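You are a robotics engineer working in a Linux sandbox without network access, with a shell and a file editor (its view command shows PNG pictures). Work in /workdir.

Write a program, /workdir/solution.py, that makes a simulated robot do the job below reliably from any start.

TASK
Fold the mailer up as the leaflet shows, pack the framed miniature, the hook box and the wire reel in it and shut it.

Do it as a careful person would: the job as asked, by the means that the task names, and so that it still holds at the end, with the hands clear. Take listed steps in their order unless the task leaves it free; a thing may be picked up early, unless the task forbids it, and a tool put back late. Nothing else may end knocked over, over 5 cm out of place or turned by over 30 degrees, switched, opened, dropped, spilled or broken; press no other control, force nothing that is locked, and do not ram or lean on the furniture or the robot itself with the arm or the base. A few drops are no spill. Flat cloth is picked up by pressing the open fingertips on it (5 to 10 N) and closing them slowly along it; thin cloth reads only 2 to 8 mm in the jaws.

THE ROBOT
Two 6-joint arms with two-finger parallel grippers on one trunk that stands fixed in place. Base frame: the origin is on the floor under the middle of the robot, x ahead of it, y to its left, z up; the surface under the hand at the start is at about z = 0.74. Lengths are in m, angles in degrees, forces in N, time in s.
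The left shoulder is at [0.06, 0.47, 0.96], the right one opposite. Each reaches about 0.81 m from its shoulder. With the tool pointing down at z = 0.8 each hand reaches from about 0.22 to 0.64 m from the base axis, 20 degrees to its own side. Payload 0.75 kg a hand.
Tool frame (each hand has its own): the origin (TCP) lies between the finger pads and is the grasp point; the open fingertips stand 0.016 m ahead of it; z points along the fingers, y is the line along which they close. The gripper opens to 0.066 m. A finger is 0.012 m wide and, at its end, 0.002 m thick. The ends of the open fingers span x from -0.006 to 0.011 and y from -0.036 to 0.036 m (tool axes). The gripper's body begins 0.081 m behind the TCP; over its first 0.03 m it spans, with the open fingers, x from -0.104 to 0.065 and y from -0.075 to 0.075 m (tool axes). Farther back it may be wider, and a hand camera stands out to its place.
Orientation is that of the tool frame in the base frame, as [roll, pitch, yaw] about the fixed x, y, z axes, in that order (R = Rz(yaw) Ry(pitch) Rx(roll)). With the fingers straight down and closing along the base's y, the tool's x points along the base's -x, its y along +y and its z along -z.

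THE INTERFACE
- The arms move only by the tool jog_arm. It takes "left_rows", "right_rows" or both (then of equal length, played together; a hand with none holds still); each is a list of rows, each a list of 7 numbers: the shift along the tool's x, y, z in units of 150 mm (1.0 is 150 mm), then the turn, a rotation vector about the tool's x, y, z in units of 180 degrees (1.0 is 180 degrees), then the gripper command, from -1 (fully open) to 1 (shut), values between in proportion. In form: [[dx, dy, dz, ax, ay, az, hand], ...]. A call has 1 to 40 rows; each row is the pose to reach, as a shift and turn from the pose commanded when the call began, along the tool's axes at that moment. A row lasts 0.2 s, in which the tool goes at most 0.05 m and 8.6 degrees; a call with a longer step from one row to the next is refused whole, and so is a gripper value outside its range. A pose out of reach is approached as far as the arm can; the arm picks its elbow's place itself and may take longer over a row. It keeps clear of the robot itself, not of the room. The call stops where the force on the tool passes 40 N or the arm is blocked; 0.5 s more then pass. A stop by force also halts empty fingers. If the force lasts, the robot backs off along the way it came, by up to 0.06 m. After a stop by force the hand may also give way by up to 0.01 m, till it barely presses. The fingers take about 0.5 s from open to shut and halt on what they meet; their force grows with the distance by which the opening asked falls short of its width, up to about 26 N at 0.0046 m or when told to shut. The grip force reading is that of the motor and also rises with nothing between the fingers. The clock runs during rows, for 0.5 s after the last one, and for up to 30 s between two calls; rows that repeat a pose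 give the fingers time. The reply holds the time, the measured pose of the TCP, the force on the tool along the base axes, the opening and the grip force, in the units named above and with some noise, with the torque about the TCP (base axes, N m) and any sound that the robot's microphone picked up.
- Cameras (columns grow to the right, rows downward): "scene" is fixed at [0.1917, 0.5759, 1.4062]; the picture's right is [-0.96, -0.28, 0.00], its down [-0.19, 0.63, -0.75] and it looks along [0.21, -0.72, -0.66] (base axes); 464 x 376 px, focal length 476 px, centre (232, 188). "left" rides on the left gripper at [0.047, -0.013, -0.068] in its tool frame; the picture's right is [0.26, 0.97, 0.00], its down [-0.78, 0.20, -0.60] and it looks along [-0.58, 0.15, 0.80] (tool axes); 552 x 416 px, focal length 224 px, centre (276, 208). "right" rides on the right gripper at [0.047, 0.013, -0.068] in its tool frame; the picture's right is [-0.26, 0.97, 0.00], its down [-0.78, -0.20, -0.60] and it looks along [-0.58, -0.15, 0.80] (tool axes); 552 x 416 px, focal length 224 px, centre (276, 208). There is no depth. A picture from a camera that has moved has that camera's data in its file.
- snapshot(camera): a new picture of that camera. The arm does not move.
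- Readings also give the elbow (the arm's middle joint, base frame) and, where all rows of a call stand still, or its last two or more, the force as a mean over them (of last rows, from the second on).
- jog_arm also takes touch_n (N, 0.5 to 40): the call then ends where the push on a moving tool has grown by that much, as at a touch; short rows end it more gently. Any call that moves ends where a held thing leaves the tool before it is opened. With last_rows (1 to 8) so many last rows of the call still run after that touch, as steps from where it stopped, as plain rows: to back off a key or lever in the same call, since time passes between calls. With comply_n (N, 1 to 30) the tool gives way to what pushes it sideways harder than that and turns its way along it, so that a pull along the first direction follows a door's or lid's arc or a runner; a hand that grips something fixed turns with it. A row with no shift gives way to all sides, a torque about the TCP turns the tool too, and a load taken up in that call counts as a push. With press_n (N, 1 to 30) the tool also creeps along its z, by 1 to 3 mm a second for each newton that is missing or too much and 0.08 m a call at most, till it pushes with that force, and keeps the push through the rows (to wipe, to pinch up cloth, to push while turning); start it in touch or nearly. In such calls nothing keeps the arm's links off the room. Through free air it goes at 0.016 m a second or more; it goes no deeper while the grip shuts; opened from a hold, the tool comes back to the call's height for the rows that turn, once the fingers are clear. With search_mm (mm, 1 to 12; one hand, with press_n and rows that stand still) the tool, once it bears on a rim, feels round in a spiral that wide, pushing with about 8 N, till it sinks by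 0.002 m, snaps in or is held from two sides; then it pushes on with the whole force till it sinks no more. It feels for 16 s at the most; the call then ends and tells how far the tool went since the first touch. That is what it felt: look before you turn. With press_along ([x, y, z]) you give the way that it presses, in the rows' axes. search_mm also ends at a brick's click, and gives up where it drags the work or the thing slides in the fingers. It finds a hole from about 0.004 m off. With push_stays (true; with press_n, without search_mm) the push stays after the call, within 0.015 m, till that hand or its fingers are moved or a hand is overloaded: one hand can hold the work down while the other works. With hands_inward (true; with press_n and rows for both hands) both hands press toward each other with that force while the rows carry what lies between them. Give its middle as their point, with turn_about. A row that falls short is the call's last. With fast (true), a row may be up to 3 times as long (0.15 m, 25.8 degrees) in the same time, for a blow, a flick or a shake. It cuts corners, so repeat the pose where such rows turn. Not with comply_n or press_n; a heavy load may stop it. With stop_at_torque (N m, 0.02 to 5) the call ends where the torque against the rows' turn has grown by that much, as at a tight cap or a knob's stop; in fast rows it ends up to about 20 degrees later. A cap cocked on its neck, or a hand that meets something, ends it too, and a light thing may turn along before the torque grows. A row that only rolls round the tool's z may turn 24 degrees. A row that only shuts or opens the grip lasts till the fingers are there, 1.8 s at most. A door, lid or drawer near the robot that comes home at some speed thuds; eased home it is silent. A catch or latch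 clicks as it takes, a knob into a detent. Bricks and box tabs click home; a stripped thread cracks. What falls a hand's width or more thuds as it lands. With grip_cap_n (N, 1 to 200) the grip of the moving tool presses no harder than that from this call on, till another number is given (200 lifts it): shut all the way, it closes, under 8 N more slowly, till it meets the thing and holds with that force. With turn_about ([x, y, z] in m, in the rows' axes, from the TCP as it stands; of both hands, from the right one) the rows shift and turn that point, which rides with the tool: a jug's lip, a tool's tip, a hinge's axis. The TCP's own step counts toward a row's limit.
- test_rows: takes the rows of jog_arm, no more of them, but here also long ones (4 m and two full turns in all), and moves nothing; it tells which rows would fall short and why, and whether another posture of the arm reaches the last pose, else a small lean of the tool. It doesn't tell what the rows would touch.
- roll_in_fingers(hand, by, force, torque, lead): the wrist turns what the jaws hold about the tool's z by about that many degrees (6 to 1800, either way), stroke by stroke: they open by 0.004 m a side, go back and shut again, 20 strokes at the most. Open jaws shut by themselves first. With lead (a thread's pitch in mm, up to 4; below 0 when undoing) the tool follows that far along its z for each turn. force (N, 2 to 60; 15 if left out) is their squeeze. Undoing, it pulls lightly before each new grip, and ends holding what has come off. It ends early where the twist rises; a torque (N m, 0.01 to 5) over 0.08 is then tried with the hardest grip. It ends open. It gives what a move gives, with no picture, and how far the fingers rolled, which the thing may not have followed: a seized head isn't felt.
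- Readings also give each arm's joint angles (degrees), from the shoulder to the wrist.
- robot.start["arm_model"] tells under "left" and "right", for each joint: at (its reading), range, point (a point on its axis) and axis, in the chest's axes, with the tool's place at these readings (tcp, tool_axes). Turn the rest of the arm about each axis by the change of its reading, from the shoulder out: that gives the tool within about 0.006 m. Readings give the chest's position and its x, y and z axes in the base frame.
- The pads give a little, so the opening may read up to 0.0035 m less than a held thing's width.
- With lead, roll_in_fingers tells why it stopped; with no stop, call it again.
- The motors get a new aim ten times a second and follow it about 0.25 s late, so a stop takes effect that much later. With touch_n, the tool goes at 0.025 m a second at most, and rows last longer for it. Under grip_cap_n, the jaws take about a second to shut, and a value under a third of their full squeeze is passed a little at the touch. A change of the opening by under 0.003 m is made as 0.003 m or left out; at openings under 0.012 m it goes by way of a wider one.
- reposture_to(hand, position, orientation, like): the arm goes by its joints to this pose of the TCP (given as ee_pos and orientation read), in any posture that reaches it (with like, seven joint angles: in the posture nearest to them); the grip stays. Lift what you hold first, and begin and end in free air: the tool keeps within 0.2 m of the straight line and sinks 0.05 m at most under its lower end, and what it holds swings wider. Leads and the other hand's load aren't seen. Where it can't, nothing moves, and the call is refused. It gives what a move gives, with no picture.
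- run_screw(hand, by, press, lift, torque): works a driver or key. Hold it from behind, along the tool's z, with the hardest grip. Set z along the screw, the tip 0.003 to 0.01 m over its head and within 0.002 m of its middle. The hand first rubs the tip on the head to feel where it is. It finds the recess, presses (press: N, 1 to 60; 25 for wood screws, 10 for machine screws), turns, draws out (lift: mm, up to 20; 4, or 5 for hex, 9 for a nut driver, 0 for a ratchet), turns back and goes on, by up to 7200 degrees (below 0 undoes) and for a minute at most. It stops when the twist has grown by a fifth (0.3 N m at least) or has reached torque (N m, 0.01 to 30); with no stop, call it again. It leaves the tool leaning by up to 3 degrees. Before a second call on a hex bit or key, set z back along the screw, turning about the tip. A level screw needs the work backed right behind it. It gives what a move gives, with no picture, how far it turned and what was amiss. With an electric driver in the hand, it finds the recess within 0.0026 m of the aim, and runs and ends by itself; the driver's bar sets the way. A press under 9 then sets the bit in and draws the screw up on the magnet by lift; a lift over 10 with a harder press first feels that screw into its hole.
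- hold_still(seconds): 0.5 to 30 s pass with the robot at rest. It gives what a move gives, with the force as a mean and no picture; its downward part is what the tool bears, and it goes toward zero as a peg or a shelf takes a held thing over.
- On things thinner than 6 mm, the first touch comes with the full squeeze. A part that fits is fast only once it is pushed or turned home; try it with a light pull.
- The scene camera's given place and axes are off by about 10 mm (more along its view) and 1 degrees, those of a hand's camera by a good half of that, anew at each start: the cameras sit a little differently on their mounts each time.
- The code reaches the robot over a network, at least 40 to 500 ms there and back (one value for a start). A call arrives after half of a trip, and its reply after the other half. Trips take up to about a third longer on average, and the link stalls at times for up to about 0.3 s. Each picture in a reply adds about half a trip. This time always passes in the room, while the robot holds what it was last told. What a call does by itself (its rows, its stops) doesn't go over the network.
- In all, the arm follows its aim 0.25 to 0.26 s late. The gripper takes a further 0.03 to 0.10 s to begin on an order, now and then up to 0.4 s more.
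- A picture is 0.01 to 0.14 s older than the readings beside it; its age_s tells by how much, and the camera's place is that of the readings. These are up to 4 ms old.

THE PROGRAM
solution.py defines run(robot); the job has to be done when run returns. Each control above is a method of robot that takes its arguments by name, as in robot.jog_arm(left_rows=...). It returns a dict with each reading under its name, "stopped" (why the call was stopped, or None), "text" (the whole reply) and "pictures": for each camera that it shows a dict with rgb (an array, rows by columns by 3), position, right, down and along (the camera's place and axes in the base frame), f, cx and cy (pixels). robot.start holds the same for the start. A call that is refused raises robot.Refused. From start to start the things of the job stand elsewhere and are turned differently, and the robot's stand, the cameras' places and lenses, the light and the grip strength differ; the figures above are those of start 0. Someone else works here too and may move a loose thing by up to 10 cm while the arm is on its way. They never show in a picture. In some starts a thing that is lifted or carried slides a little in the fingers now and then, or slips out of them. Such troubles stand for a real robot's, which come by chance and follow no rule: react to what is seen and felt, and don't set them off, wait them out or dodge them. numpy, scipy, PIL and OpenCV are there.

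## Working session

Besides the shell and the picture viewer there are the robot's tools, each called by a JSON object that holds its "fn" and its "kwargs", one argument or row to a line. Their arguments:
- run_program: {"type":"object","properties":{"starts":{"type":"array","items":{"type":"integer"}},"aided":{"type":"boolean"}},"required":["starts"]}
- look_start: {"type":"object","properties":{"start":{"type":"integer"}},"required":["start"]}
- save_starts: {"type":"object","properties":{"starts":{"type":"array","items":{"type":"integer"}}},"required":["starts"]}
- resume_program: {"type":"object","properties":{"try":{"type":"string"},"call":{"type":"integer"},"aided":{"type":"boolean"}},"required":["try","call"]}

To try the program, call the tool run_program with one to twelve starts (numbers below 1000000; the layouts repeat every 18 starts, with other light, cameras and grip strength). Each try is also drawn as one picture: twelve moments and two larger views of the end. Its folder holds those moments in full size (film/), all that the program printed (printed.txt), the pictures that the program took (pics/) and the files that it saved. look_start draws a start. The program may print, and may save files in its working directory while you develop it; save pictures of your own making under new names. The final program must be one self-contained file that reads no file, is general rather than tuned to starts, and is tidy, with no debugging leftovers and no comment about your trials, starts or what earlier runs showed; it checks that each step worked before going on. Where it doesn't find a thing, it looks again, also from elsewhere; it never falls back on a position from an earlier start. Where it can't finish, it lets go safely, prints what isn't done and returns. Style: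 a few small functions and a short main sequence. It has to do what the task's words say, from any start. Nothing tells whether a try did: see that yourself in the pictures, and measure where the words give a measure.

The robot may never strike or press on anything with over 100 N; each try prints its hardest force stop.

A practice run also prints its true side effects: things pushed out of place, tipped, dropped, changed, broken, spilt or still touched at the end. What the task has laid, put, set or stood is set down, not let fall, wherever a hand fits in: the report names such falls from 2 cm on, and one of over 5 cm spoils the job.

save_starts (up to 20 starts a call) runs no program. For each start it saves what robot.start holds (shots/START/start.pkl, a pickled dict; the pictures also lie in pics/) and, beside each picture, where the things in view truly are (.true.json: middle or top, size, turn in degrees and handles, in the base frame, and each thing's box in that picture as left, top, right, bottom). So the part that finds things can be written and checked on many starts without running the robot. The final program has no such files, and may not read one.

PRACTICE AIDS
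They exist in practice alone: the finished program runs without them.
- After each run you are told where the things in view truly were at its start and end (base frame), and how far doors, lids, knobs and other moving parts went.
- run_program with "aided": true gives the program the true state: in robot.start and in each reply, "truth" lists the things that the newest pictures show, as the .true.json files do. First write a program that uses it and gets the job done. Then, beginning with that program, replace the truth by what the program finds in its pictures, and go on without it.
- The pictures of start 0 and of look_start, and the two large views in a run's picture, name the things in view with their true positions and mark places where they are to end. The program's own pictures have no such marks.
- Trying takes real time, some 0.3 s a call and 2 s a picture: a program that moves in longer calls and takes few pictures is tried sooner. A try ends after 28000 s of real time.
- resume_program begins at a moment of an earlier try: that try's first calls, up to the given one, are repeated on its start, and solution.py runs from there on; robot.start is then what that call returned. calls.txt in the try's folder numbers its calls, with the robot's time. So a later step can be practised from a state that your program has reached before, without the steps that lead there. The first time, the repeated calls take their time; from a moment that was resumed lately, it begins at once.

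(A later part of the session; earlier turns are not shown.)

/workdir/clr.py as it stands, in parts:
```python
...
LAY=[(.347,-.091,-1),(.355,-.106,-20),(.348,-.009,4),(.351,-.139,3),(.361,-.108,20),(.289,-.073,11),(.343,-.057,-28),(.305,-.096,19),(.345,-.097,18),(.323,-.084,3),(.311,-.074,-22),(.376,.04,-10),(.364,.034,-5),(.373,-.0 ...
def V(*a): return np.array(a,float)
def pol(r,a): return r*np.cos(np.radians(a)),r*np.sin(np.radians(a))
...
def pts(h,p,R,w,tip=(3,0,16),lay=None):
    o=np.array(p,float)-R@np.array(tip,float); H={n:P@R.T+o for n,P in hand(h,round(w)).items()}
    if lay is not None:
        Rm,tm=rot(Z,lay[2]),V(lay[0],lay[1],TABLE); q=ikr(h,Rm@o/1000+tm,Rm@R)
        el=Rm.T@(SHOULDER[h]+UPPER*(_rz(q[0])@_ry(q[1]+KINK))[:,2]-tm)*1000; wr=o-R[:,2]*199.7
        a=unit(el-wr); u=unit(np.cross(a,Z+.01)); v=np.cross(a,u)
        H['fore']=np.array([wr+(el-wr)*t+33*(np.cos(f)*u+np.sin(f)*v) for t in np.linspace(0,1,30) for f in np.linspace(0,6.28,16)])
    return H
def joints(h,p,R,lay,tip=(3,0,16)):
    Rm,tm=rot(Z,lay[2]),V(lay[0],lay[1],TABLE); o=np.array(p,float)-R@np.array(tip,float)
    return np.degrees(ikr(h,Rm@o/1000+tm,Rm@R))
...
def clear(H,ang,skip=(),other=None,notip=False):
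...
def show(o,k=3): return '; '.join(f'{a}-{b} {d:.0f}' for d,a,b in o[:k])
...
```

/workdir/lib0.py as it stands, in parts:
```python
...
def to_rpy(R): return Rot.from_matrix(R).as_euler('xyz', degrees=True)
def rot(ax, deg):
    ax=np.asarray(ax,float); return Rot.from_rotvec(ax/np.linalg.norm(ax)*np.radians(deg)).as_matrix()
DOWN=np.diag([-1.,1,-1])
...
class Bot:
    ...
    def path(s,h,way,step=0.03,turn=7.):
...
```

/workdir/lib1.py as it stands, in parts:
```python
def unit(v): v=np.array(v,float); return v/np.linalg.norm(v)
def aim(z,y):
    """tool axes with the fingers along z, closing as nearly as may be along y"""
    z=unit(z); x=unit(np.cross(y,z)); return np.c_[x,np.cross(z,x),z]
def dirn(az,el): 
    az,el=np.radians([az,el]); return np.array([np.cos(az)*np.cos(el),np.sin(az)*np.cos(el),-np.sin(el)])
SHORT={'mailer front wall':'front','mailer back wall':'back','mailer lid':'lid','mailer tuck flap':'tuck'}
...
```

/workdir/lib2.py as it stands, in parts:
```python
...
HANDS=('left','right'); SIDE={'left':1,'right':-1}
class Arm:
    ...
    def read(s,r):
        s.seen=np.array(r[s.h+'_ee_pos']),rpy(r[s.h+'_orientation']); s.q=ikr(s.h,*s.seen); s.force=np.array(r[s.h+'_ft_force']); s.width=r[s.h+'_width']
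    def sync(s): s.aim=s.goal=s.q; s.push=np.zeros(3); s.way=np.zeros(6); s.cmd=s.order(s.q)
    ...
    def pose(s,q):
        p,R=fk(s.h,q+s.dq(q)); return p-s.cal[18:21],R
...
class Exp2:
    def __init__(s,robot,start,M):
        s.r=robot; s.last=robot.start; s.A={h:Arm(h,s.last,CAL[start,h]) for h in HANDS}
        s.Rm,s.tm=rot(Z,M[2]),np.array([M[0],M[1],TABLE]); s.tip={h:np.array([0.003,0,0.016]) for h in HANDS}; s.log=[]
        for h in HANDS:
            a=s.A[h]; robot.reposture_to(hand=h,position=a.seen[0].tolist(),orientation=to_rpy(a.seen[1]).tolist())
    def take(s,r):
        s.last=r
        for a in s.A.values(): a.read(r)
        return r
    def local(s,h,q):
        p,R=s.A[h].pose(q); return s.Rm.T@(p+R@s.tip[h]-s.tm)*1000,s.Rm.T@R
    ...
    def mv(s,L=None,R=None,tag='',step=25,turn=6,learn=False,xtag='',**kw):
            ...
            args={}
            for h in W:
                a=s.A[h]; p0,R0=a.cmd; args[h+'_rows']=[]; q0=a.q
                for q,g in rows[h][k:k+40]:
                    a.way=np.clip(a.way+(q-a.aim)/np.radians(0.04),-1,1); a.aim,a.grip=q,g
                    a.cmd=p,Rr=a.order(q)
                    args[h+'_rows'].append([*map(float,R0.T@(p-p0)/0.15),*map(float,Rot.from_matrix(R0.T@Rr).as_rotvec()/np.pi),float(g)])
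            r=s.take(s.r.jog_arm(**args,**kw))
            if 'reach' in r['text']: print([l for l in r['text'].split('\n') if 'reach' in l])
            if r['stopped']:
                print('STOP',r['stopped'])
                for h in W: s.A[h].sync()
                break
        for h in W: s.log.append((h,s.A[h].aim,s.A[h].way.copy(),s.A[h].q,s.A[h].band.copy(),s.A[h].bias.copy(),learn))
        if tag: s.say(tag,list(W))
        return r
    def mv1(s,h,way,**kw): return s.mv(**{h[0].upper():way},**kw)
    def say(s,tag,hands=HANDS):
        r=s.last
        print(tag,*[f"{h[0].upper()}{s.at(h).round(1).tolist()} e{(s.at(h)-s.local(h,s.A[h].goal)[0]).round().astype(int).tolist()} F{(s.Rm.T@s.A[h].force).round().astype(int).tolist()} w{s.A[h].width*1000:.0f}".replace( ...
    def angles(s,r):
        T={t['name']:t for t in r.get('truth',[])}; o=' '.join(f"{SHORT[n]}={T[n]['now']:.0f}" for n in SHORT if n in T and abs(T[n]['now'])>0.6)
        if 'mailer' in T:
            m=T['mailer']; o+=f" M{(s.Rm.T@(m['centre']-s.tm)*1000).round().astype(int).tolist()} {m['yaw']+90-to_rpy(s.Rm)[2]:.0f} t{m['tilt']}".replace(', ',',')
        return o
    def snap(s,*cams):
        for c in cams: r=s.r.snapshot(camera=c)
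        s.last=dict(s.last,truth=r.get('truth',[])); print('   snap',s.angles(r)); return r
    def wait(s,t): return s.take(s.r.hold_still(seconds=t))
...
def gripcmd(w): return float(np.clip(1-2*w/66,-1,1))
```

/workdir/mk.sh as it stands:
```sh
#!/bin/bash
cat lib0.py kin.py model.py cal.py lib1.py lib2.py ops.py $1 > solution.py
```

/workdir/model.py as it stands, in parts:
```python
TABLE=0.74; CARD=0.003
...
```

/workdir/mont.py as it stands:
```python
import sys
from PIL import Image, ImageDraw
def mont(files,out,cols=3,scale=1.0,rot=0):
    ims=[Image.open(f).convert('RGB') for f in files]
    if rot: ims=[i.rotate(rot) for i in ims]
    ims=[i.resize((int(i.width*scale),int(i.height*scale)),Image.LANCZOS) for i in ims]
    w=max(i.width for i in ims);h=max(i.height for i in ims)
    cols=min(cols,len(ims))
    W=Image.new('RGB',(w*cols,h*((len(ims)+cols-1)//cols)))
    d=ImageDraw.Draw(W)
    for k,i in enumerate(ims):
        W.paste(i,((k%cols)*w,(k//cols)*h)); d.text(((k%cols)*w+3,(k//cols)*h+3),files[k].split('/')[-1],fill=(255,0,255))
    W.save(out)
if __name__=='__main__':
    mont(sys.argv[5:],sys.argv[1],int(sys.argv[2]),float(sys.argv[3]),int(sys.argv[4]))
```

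View /workdir/v/a.png

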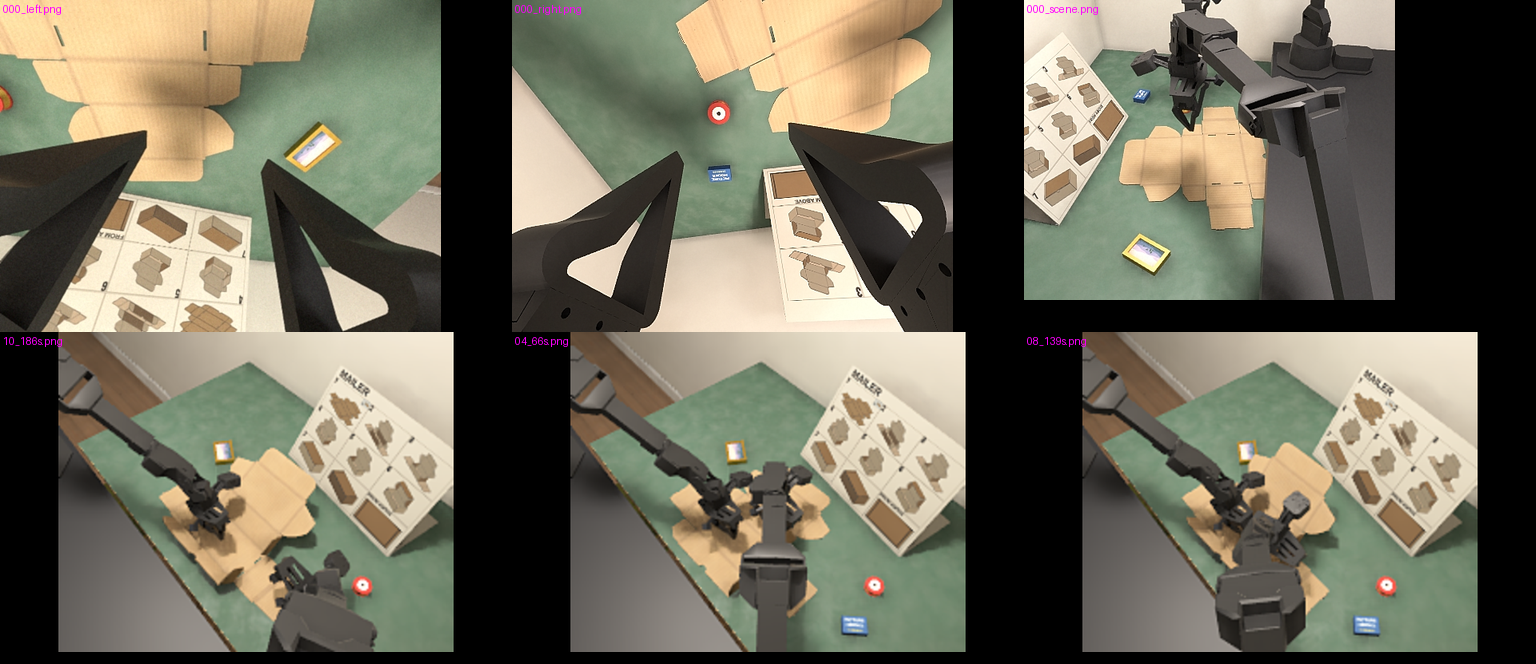

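```bash
cd /workdir && python3 - <<'E'
s=open('lib2.py').read()
s=s.replace("""            if 'reach' in r['text']: print([l for l in r['text'].split('\\n') if 'reach' in l])
            if r['stopped']:
                print('STOP',r['stopped'])
                for h in W: s.A[h].sync()
                break
""","""            s.note(tag or xtag,r,{h:rows[h][k:k+40] for h in W})
            if 'reach' in r['text']: print([l for l in r['text'].split('\\n') if 'reach' in l])
            if r['stopped']: print('STOP',r['stopped'])
            if r['stopped'] or 'reach' in r['text']:
                for h in W: s.resync(h)
                break
""")
s=s.replace("""    def mv1(s,h,way""","""    def resync(s,h):
        a=s.A[h]; a.sync(); s.take(s.r.reposture_to(hand=h,position=a.cmd[0].tolist(),orientation=to_rpy(a.cmd[1]).tolist()))
    def note(s,tag,r,rows):
        for t in r.get('truth',[]):
            if t['name'] in SHORT: s.known[SHORT[t['name']]]=t['now']
            if t['name']=='mailer': s.where=(*t['centre'][:2],t['yaw']+90)
        s.trace.append((tag or s.stage,r['clock'],dict(s.known),s.where,{h:[(*s.A[h].pose(q),33*(1-g)) for q,g in rows.get(h,[])[:-1]]+[(*s.A[h].pose(s.A[h].q),s.A[h].width*1000)] for h in HANDS}))
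        pickle.dump(s.trace,open('trace.pkl','wb'))
    def refit(s):
        s.note('',s.last,{}); s.Rm,s.tm=rot(Z,s.where[2]),np.array([*s.where[:2],TABLE])
    def mv1(s,h,way""")
s=s.replace("s.log=[]\n","s.log=[]; s.known={}; s.where=M; s.trace=[]; s.stage=''\n")
s=s.replace("""            a=s.A[h]; robot.reposture_to(hand=h,position=a.seen[0].tolist(),orientation=to_rpy(a.seen[1]).tolist())""","""            s.resync(h)""")
s=s.replace("""        for c in cams: r=s.r.snapshot(camera=c)
        s.last=dict(s.last,truth=r.get('truth',[])); print('   snap',s.angles(r)); return r""","""        for c in cams: r=s.r.snapshot(camera=c)
        s.last=dict(s.last,truth=r.get('truth',[])); s.note('',s.last,{}); print('   snap',s.angles(r)); return r""")
s=s.replace("""o+=f" M{(s.Rm.T@(m['centre']-s.tm)*1000).round().astype(int).tolist()} {m['yaw']+90-to_rpy(s.Rm)[2]:.0f} t{m['tilt']}".replace(', ',',')""","""d=(s.Rm.T@(m['centre']-s.tm)*1000).round().astype(int); y=round(m['yaw']+90-to_rpy(s.Rm)[2])
            if abs(d).max()>1 or y or m['tilt']: o+=f" M{d.tolist()} {y} t{m['tilt']}".replace(', ',',')""")
s=s.replace("for n in SHORT if n in T and abs(T[n]['now'])>0.6)","for n in SHORT if n in T and abs(T[n]['now']-s.told.get(n,0))>0.9); s.told.update({n:T[n]['now'] for n in SHORT if n in T and abs(T[n]['now']-s.told.get(n,0))>0.9})").replace("s.known={};","s.known={}; s.told={};")
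open('lib2.py','w').write(s)
E
cat > chk.py <<'E'
from clr import *
import sys,pickle,glob
run=sorted(glob.glob('runs/'+sys.argv[1]+'*'))[-1]; lim=float(sys.argv[2]) if len(sys.argv)>2 else 6
T=pickle.load(open(run+'/trace.pkl','rb')); prev=T[0]; seen={}
for e in T:
    tag,t,ang,w,P=e; Rm,tm=rot(Z,w[2]),V(w[0],w[1],TABLE); n=max(map(len,P.values())); best={}
    for i in sorted({*range(n-1,-1,-max(1,n//3))}):
        f=(i+1)/n; a={k:ang[k]*f+prev[2].get(k,ang[k])*(1-f) for k in ang}; H={}
        for h in P:
            p,R,wd=P[h][min(i,len(P[h])-1)]; H[h]=pts(h,Rm.T@(p-tm)*1000,Rm.T@R,max(wd,0),tip=(0,0,0),lay=w)
        for h in P:
            o=clear(H[h],a,notip=True,other=H['right'] if h=='left' else None)
            for k,Q in H[h].items():
                B=Q@Rm.T+tm*1000; o.append((np.hypot(np.maximum(B[:,0]-160,0),np.maximum(B[:,2]-833,0)).min()-10,k,'platform'))
            for d,k,m in o:
                if d<lim and not (k[0]=='f' and k!='fore' and m in('table','base')) and d<best.get((h,k,m),(99,))[0]: best[h,k,m]=(d,f)
    new=[f'{h[0].upper()}:{k}-{m} {d:.0f}'+('' if f==1 else '~') for (h,k,m),(d,f) in best.items() if abs(seen.get((h,k,m),99)-d)>2]
    seen={k:v[0] for k,v in best.items()}
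    if new: print(f'{t:.0f}',tag,'; '.join(new))
    prev=e
E
cat > ops.py <<'E'
NAME={1:'left',-1:'right'}; LR={1:'L',-1:'R'}
MID=np.array([0.003,0,0.016])
def ang(b,n): return b.known.get(n,np.nan)
def hold(b,s,p=(-2,10),az=75,el=65,F=17,up=120,y=Y):
    b.stage='hold'; b.refit(); h=NAME[s]; b.tip[h]=MID; R=aim(dirn(-az*s,el),y); p=V(p[0],p[1]*s,3)
    b.mv1(h,[(p+Z*up,R,1),(p+Z*12,R)]); b.mv1(h,[(p,R),(p,R,1,(0,0,-F))],step=5)
def away(b,s,to=(-30,200,170)):
    b.stage='away'; h=NAME[s]; b.tip[h]=MID; p,R=b.local(h,b.A[h].goal)
    b.mv1(h,[(p,R),(V(p[0],p[1],130),R),(V(*to)*[1,s,1],aim(dirn(-75*s,65),Y),-1)])
class Flap:
    """a flap lying flat: hinge point H, outward direction u; the hand closes along c (= +-u)"""
    def __init__(s,b,side,H,u,c):
        b.refit(); s.b,s.h,s.H,s.u,s.c=b,NAME[side],V(*H,0),V(*u,0),V(*c,0); b.tip[s.h]=MID+[0,0.033*(s.u@s.c),0]
    def at(s,r,z): return s.H+s.u*r+Z*z
    def R(s,el): return aim(-s.u*np.cos(np.radians(el))-Z*np.sin(np.radians(el)),s.c)
    def lift(s,r,F=7,top=40,dwell=3):
        b,h,P,R=s.b,s.h,s.at,s.R(75); b.stage='lift'
        b.mv1(h,[(P(r+6,100),R,-1),(P(r+6,8),R)])
        b.mv1(h,[(P(r+6,0),R),(P(r+5,0),R,-1,(0,0,-4)),(P(r,0),R,-1,-s.u*F-4*Z)],step=3)
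        b.mv1(h,[(P(*pol(r,a)),R,-1,s.H-P(*pol(F,a))) for a in (top/4,top*5/8,top)],step=4); b.wait(dwell); b.say('lifted',[h])
        R2=s.R(58); y,z=pol(r,top)
        b.mv1(h,[(P(y+6,z),R),(P(r+10,15),R2),(P(r+8,1),R2)],step=6,tag='rest')
        b.mv1(h,[(P(r-8,1),R2)],step=4)
    def arc(s,r,a):
        y,z=pol(r,a); n=pol(1.5,a-90); w=np.interp(a,[70,110],[66,30]); R=s.R(np.interp(a,[45,100],[58,90]))
        return s.at(y+n[0],1.5+z+n[1])+R[:,1]*(s.u@s.c)*(33-w/2),R,gripcmd(w)
    def fold(s,r,top,dwell=6):
        b,h=s.b,s.h; b.stage='fold'
        b.mv1(h,[s.arc(r,a) for a in np.linspace(15,top,10)],step=8); b.wait(dwell); b.say('folded',[h])
        b.mv1(h,[s.arc(r,a) for a in np.linspace(top,top*0.5,6)[1:]]+[(s.arc(r,top*0.5)[0]+Z*40,None)],step=10,tag='rest')
def fold_ear(b,s,x,top=158):
    f=Flap(b,s,(x,100*s),(0,s),(0,1)); f.lift(48); f.fold(36,top)
def ear_pose(s,e,a,t,up=0):
    R=rot(Y,t)@DOWN; u,z=pol(45,a+38); return V(e*(54+u),100*s,1.5+z)-R[:,2]*up,R
def raise_wall(b,s,e,a0,a1,t0,dwell=5,keep=False):
    h=NAME[s]; b.tip[h]=np.array([0.003,0,0.008]); b.refit(); b.stage='wall'
    P=lambda a,up=0:ear_pose(s,e,a,t0-e*(a-a0),up)
    b.mv1(h,[(*P(a0,60),gripcmd(36)),P(a0)],step=12); b.mv1(h,[(*P(a0),gripcmd(10))]); b.mv1(h,[(*P(a0),1)])
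    b.mv1(h,[P(a) for a in np.linspace(a0,a1,8)[1:]],step=6); b.wait(dwell); b.say('wall',[h])
    if keep: return
    b.mv1(h,[P(a) for a in np.linspace(a1,a1*.6,4)[1:]],step=6)
    b.mv1(h,[(*P(a1*.6),gripcmd(30))]); b.mv1(h,[P(a1*.6,60)],tag='wall rest')
def shift(b,s,d,F=6):
    h=NAME[s]; b.stage='shift'; p,R=b.local(h,b.A[h].goal)
    b.mv1(h,[(p,R,1,(0,0,-F)),(p+V(*d,0),R,1,V(*unit(d)*F*0.5,-F)),(p+V(*d,0),R,1,(0,0,-F))],step=6,tag='shift'); b.refit()
E
cat > e14.py <<'E'
def run(robot):
    b=Exp2(robot,2,(0.348,-0.009,4.0))
    hold(b,-1,(-2,25)); b.snap('scene','left')
    fold_ear(b,1,80); away(b,1); away(b,-1)
    hold(b,1,(-2,25)); b.snap('scene','right')
    fold_ear(b,-1,80)
    raise_wall(b,-1,1,0,60,12); away(b,-1)
    shift(b,1,(42,0)); away(b,1)
    hold(b,1,(30,10)); b.snap('scene','left','right')
    f=Flap(b,-1,(-54,-25),(-1,0),(-1,0)); f.lift(62.5,top=32)
    b.snap('scene','left','right')
E
./mk.sh e14.py; python3 - <<'E'
import sys; sys.path.insert(0,'/workdir')
import os; os.chdir('/workdir')
from clr import *
for c in (X,-X):
    R=aim(dirn(0,75),c); print(c,R[:,0].round(2),joints('right',(-90,-25,8),R,(0.39,-0.006,4)).round())
E
```

```text
[1. 0. 0.] [-0.  1.  0.] [ 66.  40.  91. -19.  44. 166.]
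[-1. -0. -0.] [ 0. -1.  0.] [ 67.  40.  89. -19.  45. -14.]
```

{"fn": "resume_program", "kwargs": {
  "try": "027_start2",
  "call": 2,
  "aided": true
}}

```text
start 2: the program ran to its end; ended at 156 s after 57 calls; force stops 0; side effects: mailer is still touched; picture: runs/028_start2/film.png
truly, at the start (base frame, m): mailer middle [0.348, -0.009, 0.741], turned -86.0 degrees; framed miniature middle [0.528, 0.241, 0.748], turned 60.0 degrees; mailer inside top [0.352, -0.008, 0.743], turned -86.0 degrees; hook box middle [0.414, -0.351, 0.748], turned -44.0 degrees; wire reel middle [0.52, -0.318, 0.748], turned -110.0 degrees; mailer right inner wall middle [0.363, -0.212, 0.741], turned to 0.0 degrees (shut 90.0, open 0.0); mailer right wall top middle [0.36, -0.178, 0.741], turned to 0.0 degrees (shut 90.0, open 0.0); mailer right outer wall middle [0.358, -0.143, 0.741], turned to -0.0 degrees (shut 90.0, open 0.0); mailer right back ear middle [0.441, -0.126, 0.741], turned to 0.0 degrees (shut 90.0, open 0.0); mailer right front ear middle [0.273, -0.138, 0.741], turned to -0.0 degrees (shut 90.0, open 0.0); mailer left outer wall middle [0.339, 0.126, 0.741], turned to -0.0 degrees (shut 90.0, open 0.0); mailer left back ear middle [0.423, 0.121, 0.741], turned to 0.0 degrees (shut 90.0, open 0.0); mailer right lid wing middle [0.525, -0.112, 0.741], turned to 0.0 degrees (shut 90.0, open 0.0); mailer left wall top middle [0.336, 0.161, 0.741], turned to 0.0 degrees (shut 90.0, open 0.0); mailer back wall middle [0.434, -0.003, 0.741], turned to -0.0 degrees (shut 90.0, open 0.0); mailer left front ear middle [0.255, 0.109, 0.741], turned to -0.0 degrees (shut 90.0, open 0.0)
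truly, at the end (base frame, m): mailer middle [0.383, -0.011, 0.741], turned -88.0 degrees; framed miniature middle [0.528, 0.241, 0.748], turned 60.0 degrees; mailer inside top [0.387, -0.011, 0.743], turned -88.0 degrees; hook box middle [0.414, -0.351, 0.748], turned -44.0 degrees; wire reel middle [0.52, -0.318, 0.748], turned -110.0 degrees; mailer back wall middle [0.465, -0.008, 0.755], turned to 25.5 degrees (shut 90.0, open 0.0); mailer front wall middle [0.297, -0.015, 0.741], turned to -0.0 degrees (shut 90.0, open 0.0); mailer left back ear middle [0.449, 0.091, 0.776], turned to 92.7 degrees (shut 90.0, open 0.0); mailer right front ear middle [0.304, -0.138, 0.742], turned to 0.0 degrees (shut 90.0, open 0.0); mailer right back ear middle [0.458, -0.108, 0.776], turned to 89.4 degrees (shut 90.0, open 0.0); mailer left outer wall middle [0.377, 0.124, 0.742], turned to 0.0 degrees (shut 90.0, open 0.0); mailer lid middle [0.541, -0.004, 0.791], turned to -0.4 degrees (shut 90.0, open 0.0); mailer right outer wall middle [0.388, -0.146, 0.741], turned to 0.0 degrees (shut 90.0, open 0.0); mailer left front ear middle [0.293, 0.109, 0.742], turned to 0.0 degrees (shut 90.0, open 0.0); mailer left wall top middle [0.375, 0.159, 0.742], turned to -0.0 degrees (shut 90.0, open 0.0); mailer left lid wing middle [0.536, 0.111, 0.791], turned to 0.0 degrees (shut 90.0, open 0.0)
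truly, parts that move: mailer right inner wall turns from 90 (shut) to 0 (open) degrees: 0 at the start, 0 to 0 on the way, 0 at the end; mailer right wall top turns from 90 (shut) to 0 (open) degrees: 0 at the start, 0 to 0 on the way, 0 at the end; mailer right outer wall turns from 90 (shut) to 0 (open) degrees: -0 at the start, -0 to -0 on the way, 0 at the end; mailer right back ear turns from 90 (shut) to 0 (open) degrees: 0 at the start, 0 to 155.5 on the way, 89.4 at the end; mailer right front ear turns from 90 (shut) to 0 (open) degrees: -0 at the start, -0 to -0 on the way, 0 at the end; mailer left outer wall turns from 90 (shut) to 0 (open) degrees: -0 at the start, -0 to -0 on the way, 0 at the end; mailer left back ear turns from 90 (shut) to 0 (open) degrees: 0 at the start, 0 to 157.2 on the way, 92.7 at the end; mailer right lid wing turns from 90 (shut) to 0 (open) degrees: 0 at the start, 0 to 0 on the way, 0 at the end
   snap 
lifted L[81.3,139.1,31.5] e[1,2,1] F[-2,6,2] w66 bearL=39 M[0,-1,1] -1 t0
rest L[80.9,155.0,0.8] e[1,-1,0] F[-2,2,2] w66 bearL=17 M[0,-1,1] -1 t0
folded L[81.4,85.6,16.3] e[1,0,0] F[-3,4,2] w31 bearL=157 M[0,-1,1] -1 t0
rest L[81.5,112.5,75.6] e[2,0,0] F[0,0,-3] w58 bearL=93 M[0,-1,1] -1 t0
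   snap 
lifted R[79.7,-137.8,30.3] e[0,-1,-1] F[-2,-6,0] w66 bearR=37 M[0,1,1] 1 t0
rest R[78.8,-154.4,0.9] e[-1,2,0] F[-4,-3,3] w66 bearR=16 M[0,1,1] 1 t0
folded R[81.8,-86.3,16.2] e[2,-1,0] F[-1,-2,1] w31 bearR=156 M[0,1,1] 1 t0
rest R[81.5,-113.9,76.1] e[1,-2,0] F[0,-1,-3] w58 bearR=92 M[0,1,1] 1 t0
wall R[47.8,-101.1,44.5] e[0,-1,-2] F[2,0,2] w2 back=59 bearR=89 M[-1,-1,1] -1 t0
wall rest R[42.4,-100.1,99.8] e[0,0,0] F[4,5,-1] w30 back=28 M[-2,-1,1] -1 t0
shift L[34.7,21.4,3.1] e[-6,-3,0] F[2,-1,10] w0 back=26 M[33,-5,1] -2 t0
   snap 
lifted R[-93.6,-31.5,32.9] e[13,-7,0] F[-1,0,-3] w66 
["right hand out of reach, approached as far as the arm can: row 8 (row 8: the arm would meet the robot's body; short by 0.007 m and 3.0 degrees)"]
rest R[-121.3,-25.1,21.1] e[0,0,0] F[1,0,0] w66 
["right hand out of reach, approached as far as the arm can: row 1 (row 1: the arm would meet the robot's body; short by 0.004 m and 0.0 degrees)"]
   snap
```

```bash
cd /workdir && time python3 chk.py 028 8; tail -14 runs/028_start2/calls.txt; ls runs/028_start2/pics; python3 mont.py v/a.png 3 0.8 0 runs/028_start2/film/09*.png runs/028_start2/film/10*.png $(ls runs/028_start2/pics/*scene.png | tail -1)
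```

```text
18 lift L:f+-bearL 7~
30 lift L:f+-bearL 5
66 lift R:f--bearR 6~
78 lift R:f--bearR 6~
84 fold R:f--bearR 4~
97 wall R:f+-bearR 2; R:f--bearR 6
99 wall R:f--bearR 0
121 shift L:f+-front 3~; L:f--front 4~
132 hold L:rail-bearL 0~
132 hold L:rail-bearL 5
141 lift R:f+-front 6~
144 lift L:rail-other rail 8~
150 rest R:rail-platform -2~
152 lift R:rail-platform 6~
46 131.9 s snapshot
47 132.5 s snapshot
48 133.0 s snapshot
49 138.1 s jog_arm
50 140.7 s jog_arm
51 143.8 s jog_arm
52 147.7 s hold_still
53 150.2 s jog_arm
54 151.3 s reposture_to
55 152.4 s jog_arm
56 153.5 s reposture_to
57 153.9 s snapshot
58 154.5 s snapshot
59 155.1 s snapshot
008_scene.json
008_scene.png
009_left.json
009_left.png
029_scene.json
029_scene.png
030_right.json
030_right.png
063_scene.json
063_scene.png
064_left.json
064_left.png
065_right.json
065_right.png
076_scene.json
076_scene.png
077_left.json
077_left.png
078_right.json
078_right.png
real	0m22.013s
user	0m20.913s
sys	0m1.067s
```

View /workdir/v/a.png

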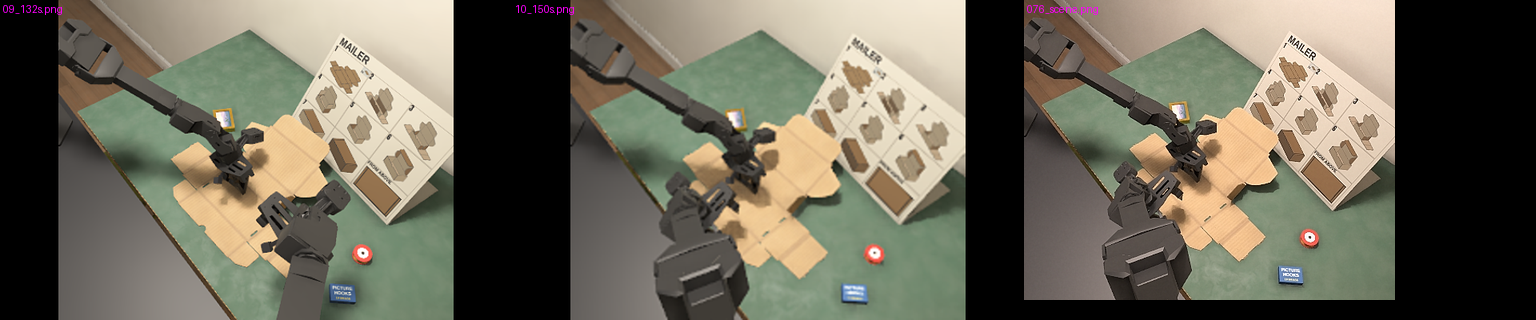

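```bash
cd /workdir && cat > e15.py <<'E'
def run(robot):
    b=Exp2(robot,2,(0.383,-0.011,2.0))
    p,R=b.local('left',b.A['left'].goal); b.mv(L=[(V(30,10,3),R,1,(0,0,-17))],step=5)
    for el,F,c in ((75,7,-1),(70,10,-1),(80,10,-1)):
        f=Flap(b,-1,(-54,-25),(-1,0),(c,0)); P,R,h,r=f.at,f.R(el),'right',62.5
        b.mv1(h,[(P(r+6,50),R,-1),(P(r+6,8),R)])
        b.mv1(h,[(P(r+6,0),R),(P(r+5,0),R,-1,(0,0,-4))],step=3,tag='down')
        b.mv1(h,[(P(r,0),R,-1,-f.u*F-4*Z)],step=3,tag='push')
        for a in (2,5,10,18,28):
            b.mv1(h,[(P(*pol(r,a)),R,-1,f.H-P(*pol(F,a)))],step=4,tag=f'a{a}')
            if a>9 and ang(b,'front')<2: break
        b.mv1(h,[(P(r+6,50),R,-1)],tag='off')
E
./mk.sh e15.py
```

```text
(no output)
```

{"fn": "resume_program", "kwargs": {
  "try": "028_start2",
  "call": 48,
  "aided": true
}}

```text
start 2: the program ran to its end; ended at 177 s after 27 calls; force stops 0; side effects: mailer is still touched; picture: runs/029_start2/film.png
truly, at the start (base frame, m): mailer middle [0.348, -0.009, 0.741], turned -86.0 degrees; framed miniature middle [0.528, 0.241, 0.748], turned 60.0 degrees; mailer inside top [0.352, -0.008, 0.743], turned -86.0 degrees; hook box middle [0.414, -0.351, 0.748], turned -44.0 degrees; wire reel middle [0.52, -0.318, 0.748], turned -110.0 degrees; mailer right inner wall middle [0.363, -0.212, 0.741], turned to 0.0 degrees (shut 90.0, open 0.0); mailer right wall top middle [0.36, -0.178, 0.741], turned to 0.0 degrees (shut 90.0, open 0.0); mailer right outer wall middle [0.358, -0.143, 0.741], turned to -0.0 degrees (shut 90.0, open 0.0); mailer right back ear middle [0.441, -0.126, 0.741], turned to 0.0 degrees (shut 90.0, open 0.0); mailer right front ear middle [0.273, -0.138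, 0.741], turned to -0.0 degrees (shut 90.0, open 0.0); mailer left outer wall middle [0.339, 0.126, 0.741], turned to -0.0 degrees (shut 90.0, open 0.0); mailer left back ear middle [0.423, 0.121, 0.741], turned to 0.0 degrees (shut 90.0, open 0.0); mailer right lid wing middle [0.525, -0.112, 0.741], turned to 0.0 degrees (shut 90.0, open 0.0); mailer left wall top middle [0.336, 0.161, 0.741], turned to 0.0 degrees (shut 90.0, open 0.0); mailer back wall middle [0.434, -0.003, 0.741], turned to -0.0 degrees (shut 90.0, open 0.0); mailer left front ear middle [0.255, 0.109, 0.741], turned to -0.0 degrees (shut 90.0, open 0.0)
truly, at the end (base frame, m): mailer middle [0.388, -0.008, 0.741], turned -86.0 degrees; framed miniature middle [0.528, 0.241, 0.748], turned 60.0 degrees; mailer inside top [0.392, -0.007, 0.743], turned -86.0 degrees; hook box middle [0.414, -0.351, 0.748], turned -44.0 degrees; wire reel middle [0.52, -0.318, 0.748], turned -110.0 degrees; mailer back wall middle [0.47, -0.002, 0.755], turned to 25.7 degrees (shut 90.0, open 0.0); mailer front wall middle [0.303, -0.013, 0.741], turned to -0.0 degrees (shut 90.0, open 0.0); mailer left back ear middle [0.452, 0.095, 0.776], turned to 92.7 degrees (shut 90.0, open 0.0); mailer right back ear middle [0.465, -0.103, 0.776], turned to 89.4 degrees (shut 90.0, open 0.0); mailer right front ear middle [0.311, -0.136, 0.742], turned to 0.1 degrees (shut 90.0, open 0.0); mailer left outer wall middle [0.38, 0.127, 0.742], turned to 0.7 degrees (shut 90.0, open 0.0); mailer lid middle [0.546, 0.002, 0.791], turned to -0.4 degrees (shut 90.0, open 0.0); mailer right outer wall middle [0.396, -0.142, 0.742], turned to 0.3 degrees (shut 90.0, open 0.0); mailer left front ear middle [0.296, 0.111, 0.742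], turned to 0.0 degrees (shut 90.0, open 0.0); mailer left wall top middle [0.377, 0.162, 0.742], turned to -0.1 degrees (shut 90.0, open 0.0); mailer left lid wing middle [0.539, 0.117, 0.791], turned to 0.0 degrees (shut 90.0, open 0.0)
truly, parts that move: mailer right inner wall turns from 90 (shut) to 0 (open) degrees: 0 at the start, 0 to 0 on the way, 0 at the end; mailer right wall top turns from 90 (shut) to 0 (open) degrees: 0 at the start, 0 to 0 on the way, -0 at the end; mailer right outer wall turns from 90 (shut) to 0 (open) degrees: -0 at the start, -0 to 0.3 on the way, 0.3 at the end; mailer right back ear turns from 90 (shut) to 0 (open) degrees: 0 at the start, 0 to 155.5 on the way, 89.4 at the end; mailer right front ear turns from 90 (shut) to 0 (open) degrees: -0 at the start, -0 to 0.1 on the way, 0.1 at the end; mailer left outer wall turns from 90 (shut) to 0 (open) degrees: -0 at the start, -0 to 0.7 on the way, 0.7 at the end; mailer left back ear turns from 90 (shut) to 0 (open) degrees: 0 at the start, 0 to 157.2 on the way, 92.7 at the end; mailer right lid wing turns from 90 (shut) to 0 (open) degrees: 0 at the start, 0 to 0 on the way, 0 at the end
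down R[-124.1,-26.0,-0.4] e[-3,-1,0] F[-2,-3,8] w66 back=26 bearL=93 bearR=89
push R[-117.8,-25.6,-0.4] e[-1,-1,0] F[-8,-6,6] w66 
a2 R[-118.0,-25.4,1.1] e[-1,0,-1] F[-6,-1,-4] w66 front=1
a5 R[-117.8,-25.5,2.7] e[-2,0,-3] F[-6,-1,-6] w66 front=3
a10 R[-117.1,-25.5,7.6] e[-2,0,-3] F[-5,2,-5] w66 front=7 M[0,1,1] 1 t0
a18 R[-96.8,-32.9,18.9] e[17,-8,0] F[0,-1,-2] w66 front=-0 M[0,1,1] 1 t0
off R[-123.1,-25.7,49.3] e[-1,-1,-1] F[3,5,-2] w66  M[0,1,1] 1 t0
down R[-123.1,-27.6,-0.2] e[-2,-3,0] F[-1,-1,12] w65 
push R[-118.1,-26.6,-0.0] e[-2,-2,0] F[-13,-9,9] w66 
a2 R[-114.9,-27.2,1.2] e[2,-2,-1] F[-7,0,-4] w66 front=1 M[2,2,1] 0 t0
a5 R[-113.9,-26.6,4.1] e[2,-2,-1] F[-7,3,-4] w66 front=4 M[3,2,1] 0 t0
a10 R[-113.8,-26.4,7.8] e[2,-1,-3] F[-7,0,-5] w66 front=7 M[3,2,1] 0 t0
a18 R[-90.5,-36.3,19.9] e[23,-11,1] F[-1,0,-3] w66 front=-0 M[3,2,1] 0 t0
off R[-123.2,-25.8,49.8] e[-1,-1,0] F[3,4,-2] w66  M[3,2,1] 0 t0
down R[-123.0,-27.3,-0.7] e[-2,-2,-1] F[-2,-2,8] w66 
push R[-117.2,-26.6,-0.4] e[-1,-2,0] F[-12,-5,7] w66 
a2 R[-116.9,-26.7,0.7] e[0,-2,-1] F[-9,-1,-3] w66 front=1
a5 R[-116.0,-26.2,2.3] e[0,-1,-3] F[-7,3,-4] w66 front=2
a10 R[-115.2,-25.5,7.6] e[0,-1,-3] F[-7,2,-5] w66 front=7 M[2,1,1] 0 t0
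a18 R[-88.5,-36.4,19.7] e[25,-11,0] F[0,1,-2] w66 front=-0 M[2,1,1] 1 t0
off R[-122.9,-25.6,50.2] e[0,-1,0] F[3,5,-2] w66  M[2,1,1] 1 t0
```

```bash
cd /workdir && sed -n 26,36p runs/028_start2/calls.txt; cat > t1.py <<'E'
from clr import *
# reverse fold: L holds the front wall; equivalent to front wall folded, frame = base
for tau in (55,65,72):
  for az,el,yy,p in ((-90,75,-Y,(-95,50)),(-90,65,-Y,(-95,50)),(-60,70,-Y,(-90,50)),(-60,65,-Y,(-90,40)),(-75,70,-Y,(-100,40))):
    R=aim(dirn(az,el),yy); H=pts('left',(*p,3),R,0,lay=LAY[2]); c=V(-54,0,1.5); Q=rot(Y,tau)
    Hb={k:(P-c)@Q.T+c for k,P in H.items()}
    o=[x for x in clear(Hb,dict(front=tau,bearL=92,bearR=92),skip=('front',),notip=True) if x[2]!='table']
    low=np.vstack(list(H.values())); low=low[low[:,2]<103]
    print(tau,az,el,p,joints('left',(*p,3),R,LAY[2]).round(),joints('left',(*p,3),R,LAY[3]).round(),show(o,2),'xmin',low[:,0].min().round())
E
python3 t1.py
```

```text
26 69.4 s jog_arm
27 73.4 s hold_still
28 76.7 s jog_arm
29 78.5 s jog_arm
30 83.6 s jog_arm
31 90.5 s hold_still
32 93.4 s jog_arm
33 96.1 s jog_arm
34 97.4 s jog_arm
35 98.7 s jog_arm
36 103.8 s jog_arm
55 -90 75 (-95, 50) [-64.  35. 103. -11.  29. 121.] [-70.  53.  64.  -6.  48. 111.] cam-bearL 16; cam-base 22 xmin -141.0
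55 -90 65 (-95, 50) [-62.  33. 111. -37.  16. 148.] [-69.  49.  77. -15.  31. 120.] cam-outerL 17; cam-base 17 xmin -202.0
55 -60 70 (-90, 50) [-68.  33. 108.  12.  20.  99.] [-73.  51.  71.   8.  39. 100.] cam-bearL 18; f--base 29 xmin -217.0
55 -60 65 (-90, 40) [-69.  33. 109.  24.  14.  88.] [-74.  50.  73.  13.  33.  96.] cam-bearL 23; f--base 29 xmin -223.0
55 -75 70 (-100, 40) [-67.  34. 106.  -4.  20. 113.] [-72.  52.  69.   0.  39. 106.] cam-bearL 23; cam-base 33 xmin -217.0
65 -90 75 (-95, 50) [-64.  35. 103. -11.  29. 121.] [-70.  53.  64.  -6.  48. 111.] cam-base 8; cam-bearL 11 xmin -141.0
65 -90 65 (-95, 50) [-62.  33. 111. -37.  16. 148.] [-69.  49.  77. -15.  31. 120.] cam-outerL 5; cam-base 5 xmin -202.0
65 -60 70 (-90, 50) [-68.  33. 108.  12.  20.  99.] [-73.  51.  71.   8.  39. 100.] cam-bearL 8; cam-base 20 xmin -217.0
65 -60 65 (-90, 40) [-69.  33. 109.  24.  14.  88.] [-74.  50.  73.  13.  33.  96.] cam-bearL 12; cam-base 22 xmin -223.0
65 -75 70 (-100, 40) [-67.  34. 106.  -4.  20. 113.] [-72.  52.  69.   0.  39. 106.] cam-bearL 16; cam-base 20 xmin -217.0
72 -90 75 (-95, 50) [-64.  35. 103. -11.  29. 121.] [-70.  53.  64.  -6.  48. 111.] cam-base 0; cam-outerL 6 xmin -141.0
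72 -90 65 (-95, 50) [-62.  33. 111. -37.  16. 148.] [-69.  49.  77. -15.  31. 120.] cam-base 0; cam-outerL 0 xmin -202.0
72 -60 70 (-90, 50) [-68.  33. 108.  12.  20.  99.] [-73.  51.  71.   8.  39. 100.] cam-bearL 5; cam-base 10 xmin -217.0
72 -60 65 (-90, 40) [-69.  33. 109.  24.  14.  88.] [-74.  50.  73.  13.  33.  96.] cam-bearL 8; cam-base 12 xmin -223.0
72 -75 70 (-100, 40) [-67.  34. 106.  -4.  20. 113.] [-72.  52.  69.   0.  39. 106.] cam-base 11; cam-bearL 13 xmin -217.0
```

```bash
cd /workdir && python3 - <<'E'
s=open('ops.py').read()
s+='''
def pinch(b,s,a,t):
    h=NAME[s]; b.tip[h]=np.array([0.003,0,0.008]); b.refit(); b.stage='pinch'; P=lambda up=0:ear_pose(s,1,a,t,up)
    b.mv1(h,[(*P(60),gripcmd(36)),P()],step=12); b.mv1(h,[(*P(),gripcmd(10))]); b.mv1(h,[(*P(),1)])
def up(b,s,z=130):
    h=NAME[s]; p,R=b.local(h,b.A[h].goal); b.mv1(h,[(p,R),(V(p[0],p[1],z),R)])
def reverse_fold(b,top=62):
    pinch(b,-1,0,15); up(b,1)
    hold(b,1,(-95,45),az=90,el=75,y=-Y); b.stage='swing'
    p0,R0=ear_pose(-1,1,0,15); c=V(-54,0,1.5); P=lambda t:(c+rot(Y,-t)@(p0-c),rot(Y,-t)@R0)
    b.mv(R=[P(t) for t in np.linspace(0,top,9)[1:]],step=8); b.wait(5); b.say('swung')
    b.mv(R=[P(t) for t in np.linspace(top,top*.5,5)[1:]],step=8,tag='half')
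    p,R=b.local('left',b.A['left'].goal); b.mv(L=[(p,R),(p+(-20,40,110),R)])
    b.mv(R=[P(t) for t in np.linspace(top*.5,0,5)[1:]],step=8,tag='flat')
    b.mv(R=[(p0,R0,gripcmd(30))]); b.mv(R=[ear_pose(-1,1,0,15,60)])
def front_wall(b,top=148):
    f=Flap(b,-1,(-54,-50),(-1,0),(-1,0)); b.stage='front'; a0=ang(b,'front')
    def arc(a):
        y,z=pol(50,a); n=pol(1.5,a-90); w=np.interp(a,[60,100],[66,30]); R=rot(X,np.interp(a,[60,120],[0,20]))@f.R(np.interp(a,[60,110],[76,90]))
        return f.at(y+n[0],1.5+z+n[1])+R[:,1]*(33-w/2),R,gripcmd(w)
    p,R,_=arc(a0-14)
    b.mv(R=[(p+(-16,0,90),R,-1),(p+(-16,0,0),R)]); b.mv(R=[arc(a) for a in np.linspace(a0-14,top,12)],step=8); b.wait(6); b.say('over')
    b.mv(R=[arc(a) for a in np.linspace(top,75,6)[1:]]+[(arc(75)[0]+Z*40,None)],step=10,tag='rest')
'''
open('ops.py','w').write(s)
E
cat > e15.py <<'E'
def run(robot):
    b=Exp2(robot,2,(0.348,-0.009,4.0))
    b.snap('scene','left','right')
    reverse_fold(b); away(b,-1); b.snap('scene','left','right')
    hold(b,1,(30,15)); b.snap('scene','left','right')
    front_wall(b); away(b,-1); b.snap('scene','left','right')
E
./mk.sh e15.py
```

```text
(no output)
```

{"fn": "resume_program", "kwargs": {
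  "try": "028_start2",
  "call": 32,
  "aided": true
}}

```text
start 2: the program ran to its end; ended at 190 s after 36 calls; force stops 0; side effects: mailer is still touched; picture: runs/030_start2/film.png
truly, at the start (base frame, m): mailer middle [0.348, -0.009, 0.741], turned -86.0 degrees; framed miniature middle [0.528, 0.241, 0.748], turned 60.0 degrees; mailer inside top [0.352, -0.008, 0.743], turned -86.0 degrees; hook box middle [0.414, -0.351, 0.748], turned -44.0 degrees; wire reel middle [0.52, -0.318, 0.748], turned -110.0 degrees; mailer right inner wall middle [0.363, -0.212, 0.741], turned to 0.0 degrees (shut 90.0, open 0.0); mailer right wall top middle [0.36, -0.178, 0.741], turned to 0.0 degrees (shut 90.0, open 0.0); mailer right outer wall middle [0.358, -0.143, 0.741], turned to -0.0 degrees (shut 90.0, open 0.0); mailer right back ear middle [0.441, -0.126, 0.741], turned to 0.0 degrees (shut 90.0, open 0.0); mailer right front ear middle [0.273, -0.138, 0.741], turned to -0.0 degrees (shut 90.0, open 0.0); mailer left outer wall middle [0.339, 0.126, 0.741], turned to -0.0 degrees (shut 90.0, open 0.0); mailer left back ear middle [0.423, 0.121, 0.741], turned to 0.0 degrees (shut 90.0, open 0.0); mailer right lid wing middle [0.525, -0.112, 0.741], turned to 0.0 degrees (shut 90.0, open 0.0); mailer left wall top middle [0.336, 0.161, 0.741], turned to 0.0 degrees (shut 90.0, open 0.0); mailer back wall middle [0.434, -0.003, 0.741], turned to -0.0 degrees (shut 90.0, open 0.0); mailer left front ear middle [0.255, 0.109, 0.741], turned to -0.0 degrees (shut 90.0, open 0.0)
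truly, at the end (base frame, m): mailer middle [0.347, -0.008, 0.741], turned -86.0 degrees; framed miniature middle [0.528, 0.241, 0.748], turned 60.0 degrees; mailer inside top [0.351, -0.008, 0.743], turned -86.0 degrees; hook box middle [0.414, -0.351, 0.748], turned -44.0 degrees; wire reel middle [0.52, -0.318, 0.748], turned -110.0 degrees; mailer back wall middle [0.433, -0.002, 0.741], turned to 0.0 degrees (shut 90.0, open 0.0); mailer left back ear middle [0.424, 0.096, 0.765], turned to 92.7 degrees (shut 90.0, open 0.0); mailer front wall middle [0.29, -0.013, 0.773], turned to 82.7 degrees (shut 90.0, open 0.0); mailer left outer wall middle [0.338, 0.126, 0.742], turned to 0.0 degrees (shut 90.0, open 0.0); mailer right back ear middle [0.438, -0.102, 0.765], turned to 89.7 degrees (shut 90.0, open 0.0); mailer lid middle [0.516, 0.004, 0.742], turned to 0.1 degrees (shut 90.0, open 0.0); mailer left front ear middle [0.28, 0.111, 0.771], turned to -0.9 degrees (shut 90.0, open 0.0); mailer left wall top middle [0.335, 0.161, 0.742], turned to 0.0 degrees (shut 90.0, open 0.0); mailer right outer wall middle [0.357, -0.143, 0.742], turned to 0.0 degrees (shut 90.0, open 0.0); mailer left lid wing middle [0.508, 0.119, 0.742], turned to 0.0 degrees (shut 90.0, open 0.0); mailer right front ear middle [0.298, -0.136, 0.771], turned to -0.9 degrees (shut 90.0, open 0.0)
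truly, parts that move: mailer right inner wall turns from 90 (shut) to 0 (open) degrees: 0 at the start, 0 to 0 on the way, -0 at the end; mailer right wall top turns from 90 (shut) to 0 (open) degrees: 0 at the start, 0 to 0 on the way, -0 at the end; mailer right outer wall turns from 90 (shut) to 0 (open) degrees: -0 at the start, -0 to 0.1 on the way, 0 at the end; mailer right back ear turns from 90 (shut) to 0 (open) degrees: 0 at the start, 0 to 155.5 on the way, 89.7 at the end; mailer right front ear turns from 90 (shut) to 0 (open) degrees: -0 at the start, -12.7 to -0 on the way, -0.9 at the end; mailer left outer wall turns from 90 (shut) to 0 (open) degrees: -0 at the start, -0 to 0.4 on the way, 0 at the end; mailer left back ear turns from 90 (shut) to 0 (open) degrees: 0 at the start, 0 to 157.2 on the way, 92.7 at the end; mailer right lid wing turns from 90 (shut) to 0 (open) degrees: 0 at the start, 0 to 0 on the way, 0 at the end
   snap bearL=93 bearR=92
swung L[-98.4,46.3,1.7] e[-3,1,-1] F[0,-2,16] w0 R[-11.1,-101.1,139.8] e[0,-1,-1] F[4,5,-4] w2 front=61 bearR=89 M[-29,-1,50] -1 t62
half R[53.6,-101.3,97.0] e[-1,-1,-2] F[-5,-5,-1] w2 front=31 M[-9,-1,30] -1 t32
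flat R[88.2,-100.0,27.5] e[-1,0,-2] F[-7,-5,1] w2  M[0,-1,3] 0 t1
   snap  M[0,0,2] 0 t0
   snap 
["right hand out of reach, approached as far as the arm can: row 20 (row 20: the arm would meet the robot's body; short by 0.004 m and 0.0 degrees)"]
over L[32.8,15.3,2.7] e[2,0,0] F[3,-4,16] w0 R[-38.1,-46.2,31.4] e[-8,4,2] F[-9,-4,7] w32 front=141 fearL=-13 fearR=-13
rest R[-75.6,-49.4,88.0] e[-1,0,0] F[-1,0,-3] w53 front=83 fearL=-1 fearR=-1
   snap
```

```bash
cd /workdir && python3 - <<'E'
s=open('ops.py').read()
s+='''
def front_ear(b,s,top=158):
    h=NAME[s]; b.tip[h]=MID; b.refit(); b.stage='front ear'; R=aim(dirn(-75*s,82),Y)
    def P(a,z=36):
        u,v=V(*pol(34,a))+pol(12,a-90); return V(-57+v,s*(100+u),z),R,1
    b.mv1(h,[P(-15,120),P(-15)]); b.mv1(h,[P(a) for a in np.linspace(0,top,12)],step=8); b.wait(6); b.say('ear',[h])
    b.mv1(h,[P(a) for a in np.linspace(top,75,6)[1:]]+[P(75,120)],step=10,tag='rest')
def chain(o,T,c,co=45):
    """contact points (outward, up) on the inner wall, c from its hinge, and on the outer wall"""
    e=lambda r,a:V(*pol(r,a)); H=V(103.2,1.5)
    return H+e(63.1,o)+e(6.9,o+T*.52)+e(c,o+T)+e(1.5,o+T-90),H+e(co,o)+e(1.5,o-90)
def side_R(s,tilt,lean=0): return rot(Y,-lean)@aim(dirn(-90*s,90-tilt),-Y)
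def side_up(b,s):
    h=NAME[s]; f=Flap(b,s,(-5,169*s),(0,s),(0,-1)); f.lift(65,top=35); b.stage='side up'
    def P(o,T,c,tilt,lean):
        (y,z),_=chain(o,T,c); return V(-5,y*s,z),side_R(s,tilt,lean),-1
    W=[(5,16,50,32,0),(18,28,48,32,0),(35,40,45,30,4),(55,55,42,25,10),(68,80,40,20,14)]
    for w in W: b.mv1(h,[P(*w)],step=8,tag=str(w[:2]))
    b.wait(5); b.mv1(h,[P(*w) for w in W[-2:0:-1]],step=10,tag='rest'); p,R,_=P(*W[1]); b.mv1(h,[(p+(0,25*s,10),R),(p+(0,60*s,110),R)],tag='off')
def side_roll(b,s,n=99):
    h=NAME[s]; b.tip[h]=MID; b.refit(); b.stage='roll'
    def P(o,T,c,tilt,w,off):
        (y,z),_=chain(o,T,c); R=side_R(s,tilt,14); return V(-5,(y+off)*s,z)+rot(Y,-14)@V(0,*pol(w/2,-tilt))*[1,s,1],R,gripcmd(w)
    W=[(25,30,35,28,45,8),(45,48,32,28,45,2),(70,60,28,30,42,2),(80,80,28,32,40,1),(86,110,35,18,42,0),(88,130,38,10,37,0),(89,150,40,4,29,0),(90,168,40,0,18,0),(90,180,40,0,10,0)]
    p,R,g=P(*W[0]); b.mv1(h,[(p+(0,10*s,60),R,g),(p,R,g)])
    for w in W[1:n]: b.mv1(h,[P(*w)],step=6,tag=str(w[:2]))
'''
s=s.replace("def front_wall(b,top=148)","def front_wall(b,top=157)").replace("b.mv(R=[(p+(-16,0,90),R,-1),(p+(-16,0,0),R)])","b.mv(R=[(p+(-10,0,90),R,-1),(p+(-10,0,3),R)])")
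open('ops.py','w').write(s)
E
cat > e15.py <<'E'
def run(robot):
    b=Exp2(robot,2,(0.348,-0.009,4.0))
    b.snap('scene','left','right')
    hold(b,1,(30,15),up=12)
    front_ear(b,-1); away(b,-1); away(b,1)
    hold(b,-1,(30,15)); b.snap('scene','left','right')
    front_ear(b,1); away(b,1); away(b,-1)
    hold(b,1,(-8,25),az=85,el=72,y=-Y); b.snap('scene','left','right')
    raise_wall(b,-1,1,0,62,14); raise_wall(b,-1,1,ang(b,'back'),87,18,keep=True)
    b.snap('scene','left','right')
E
./mk.sh e15.py; tail -3 runs/030_start2/calls.txt
```

```text
66 188.4 s snapshot
67 189.0 s snapshot
68 189.6 s snapshot
```

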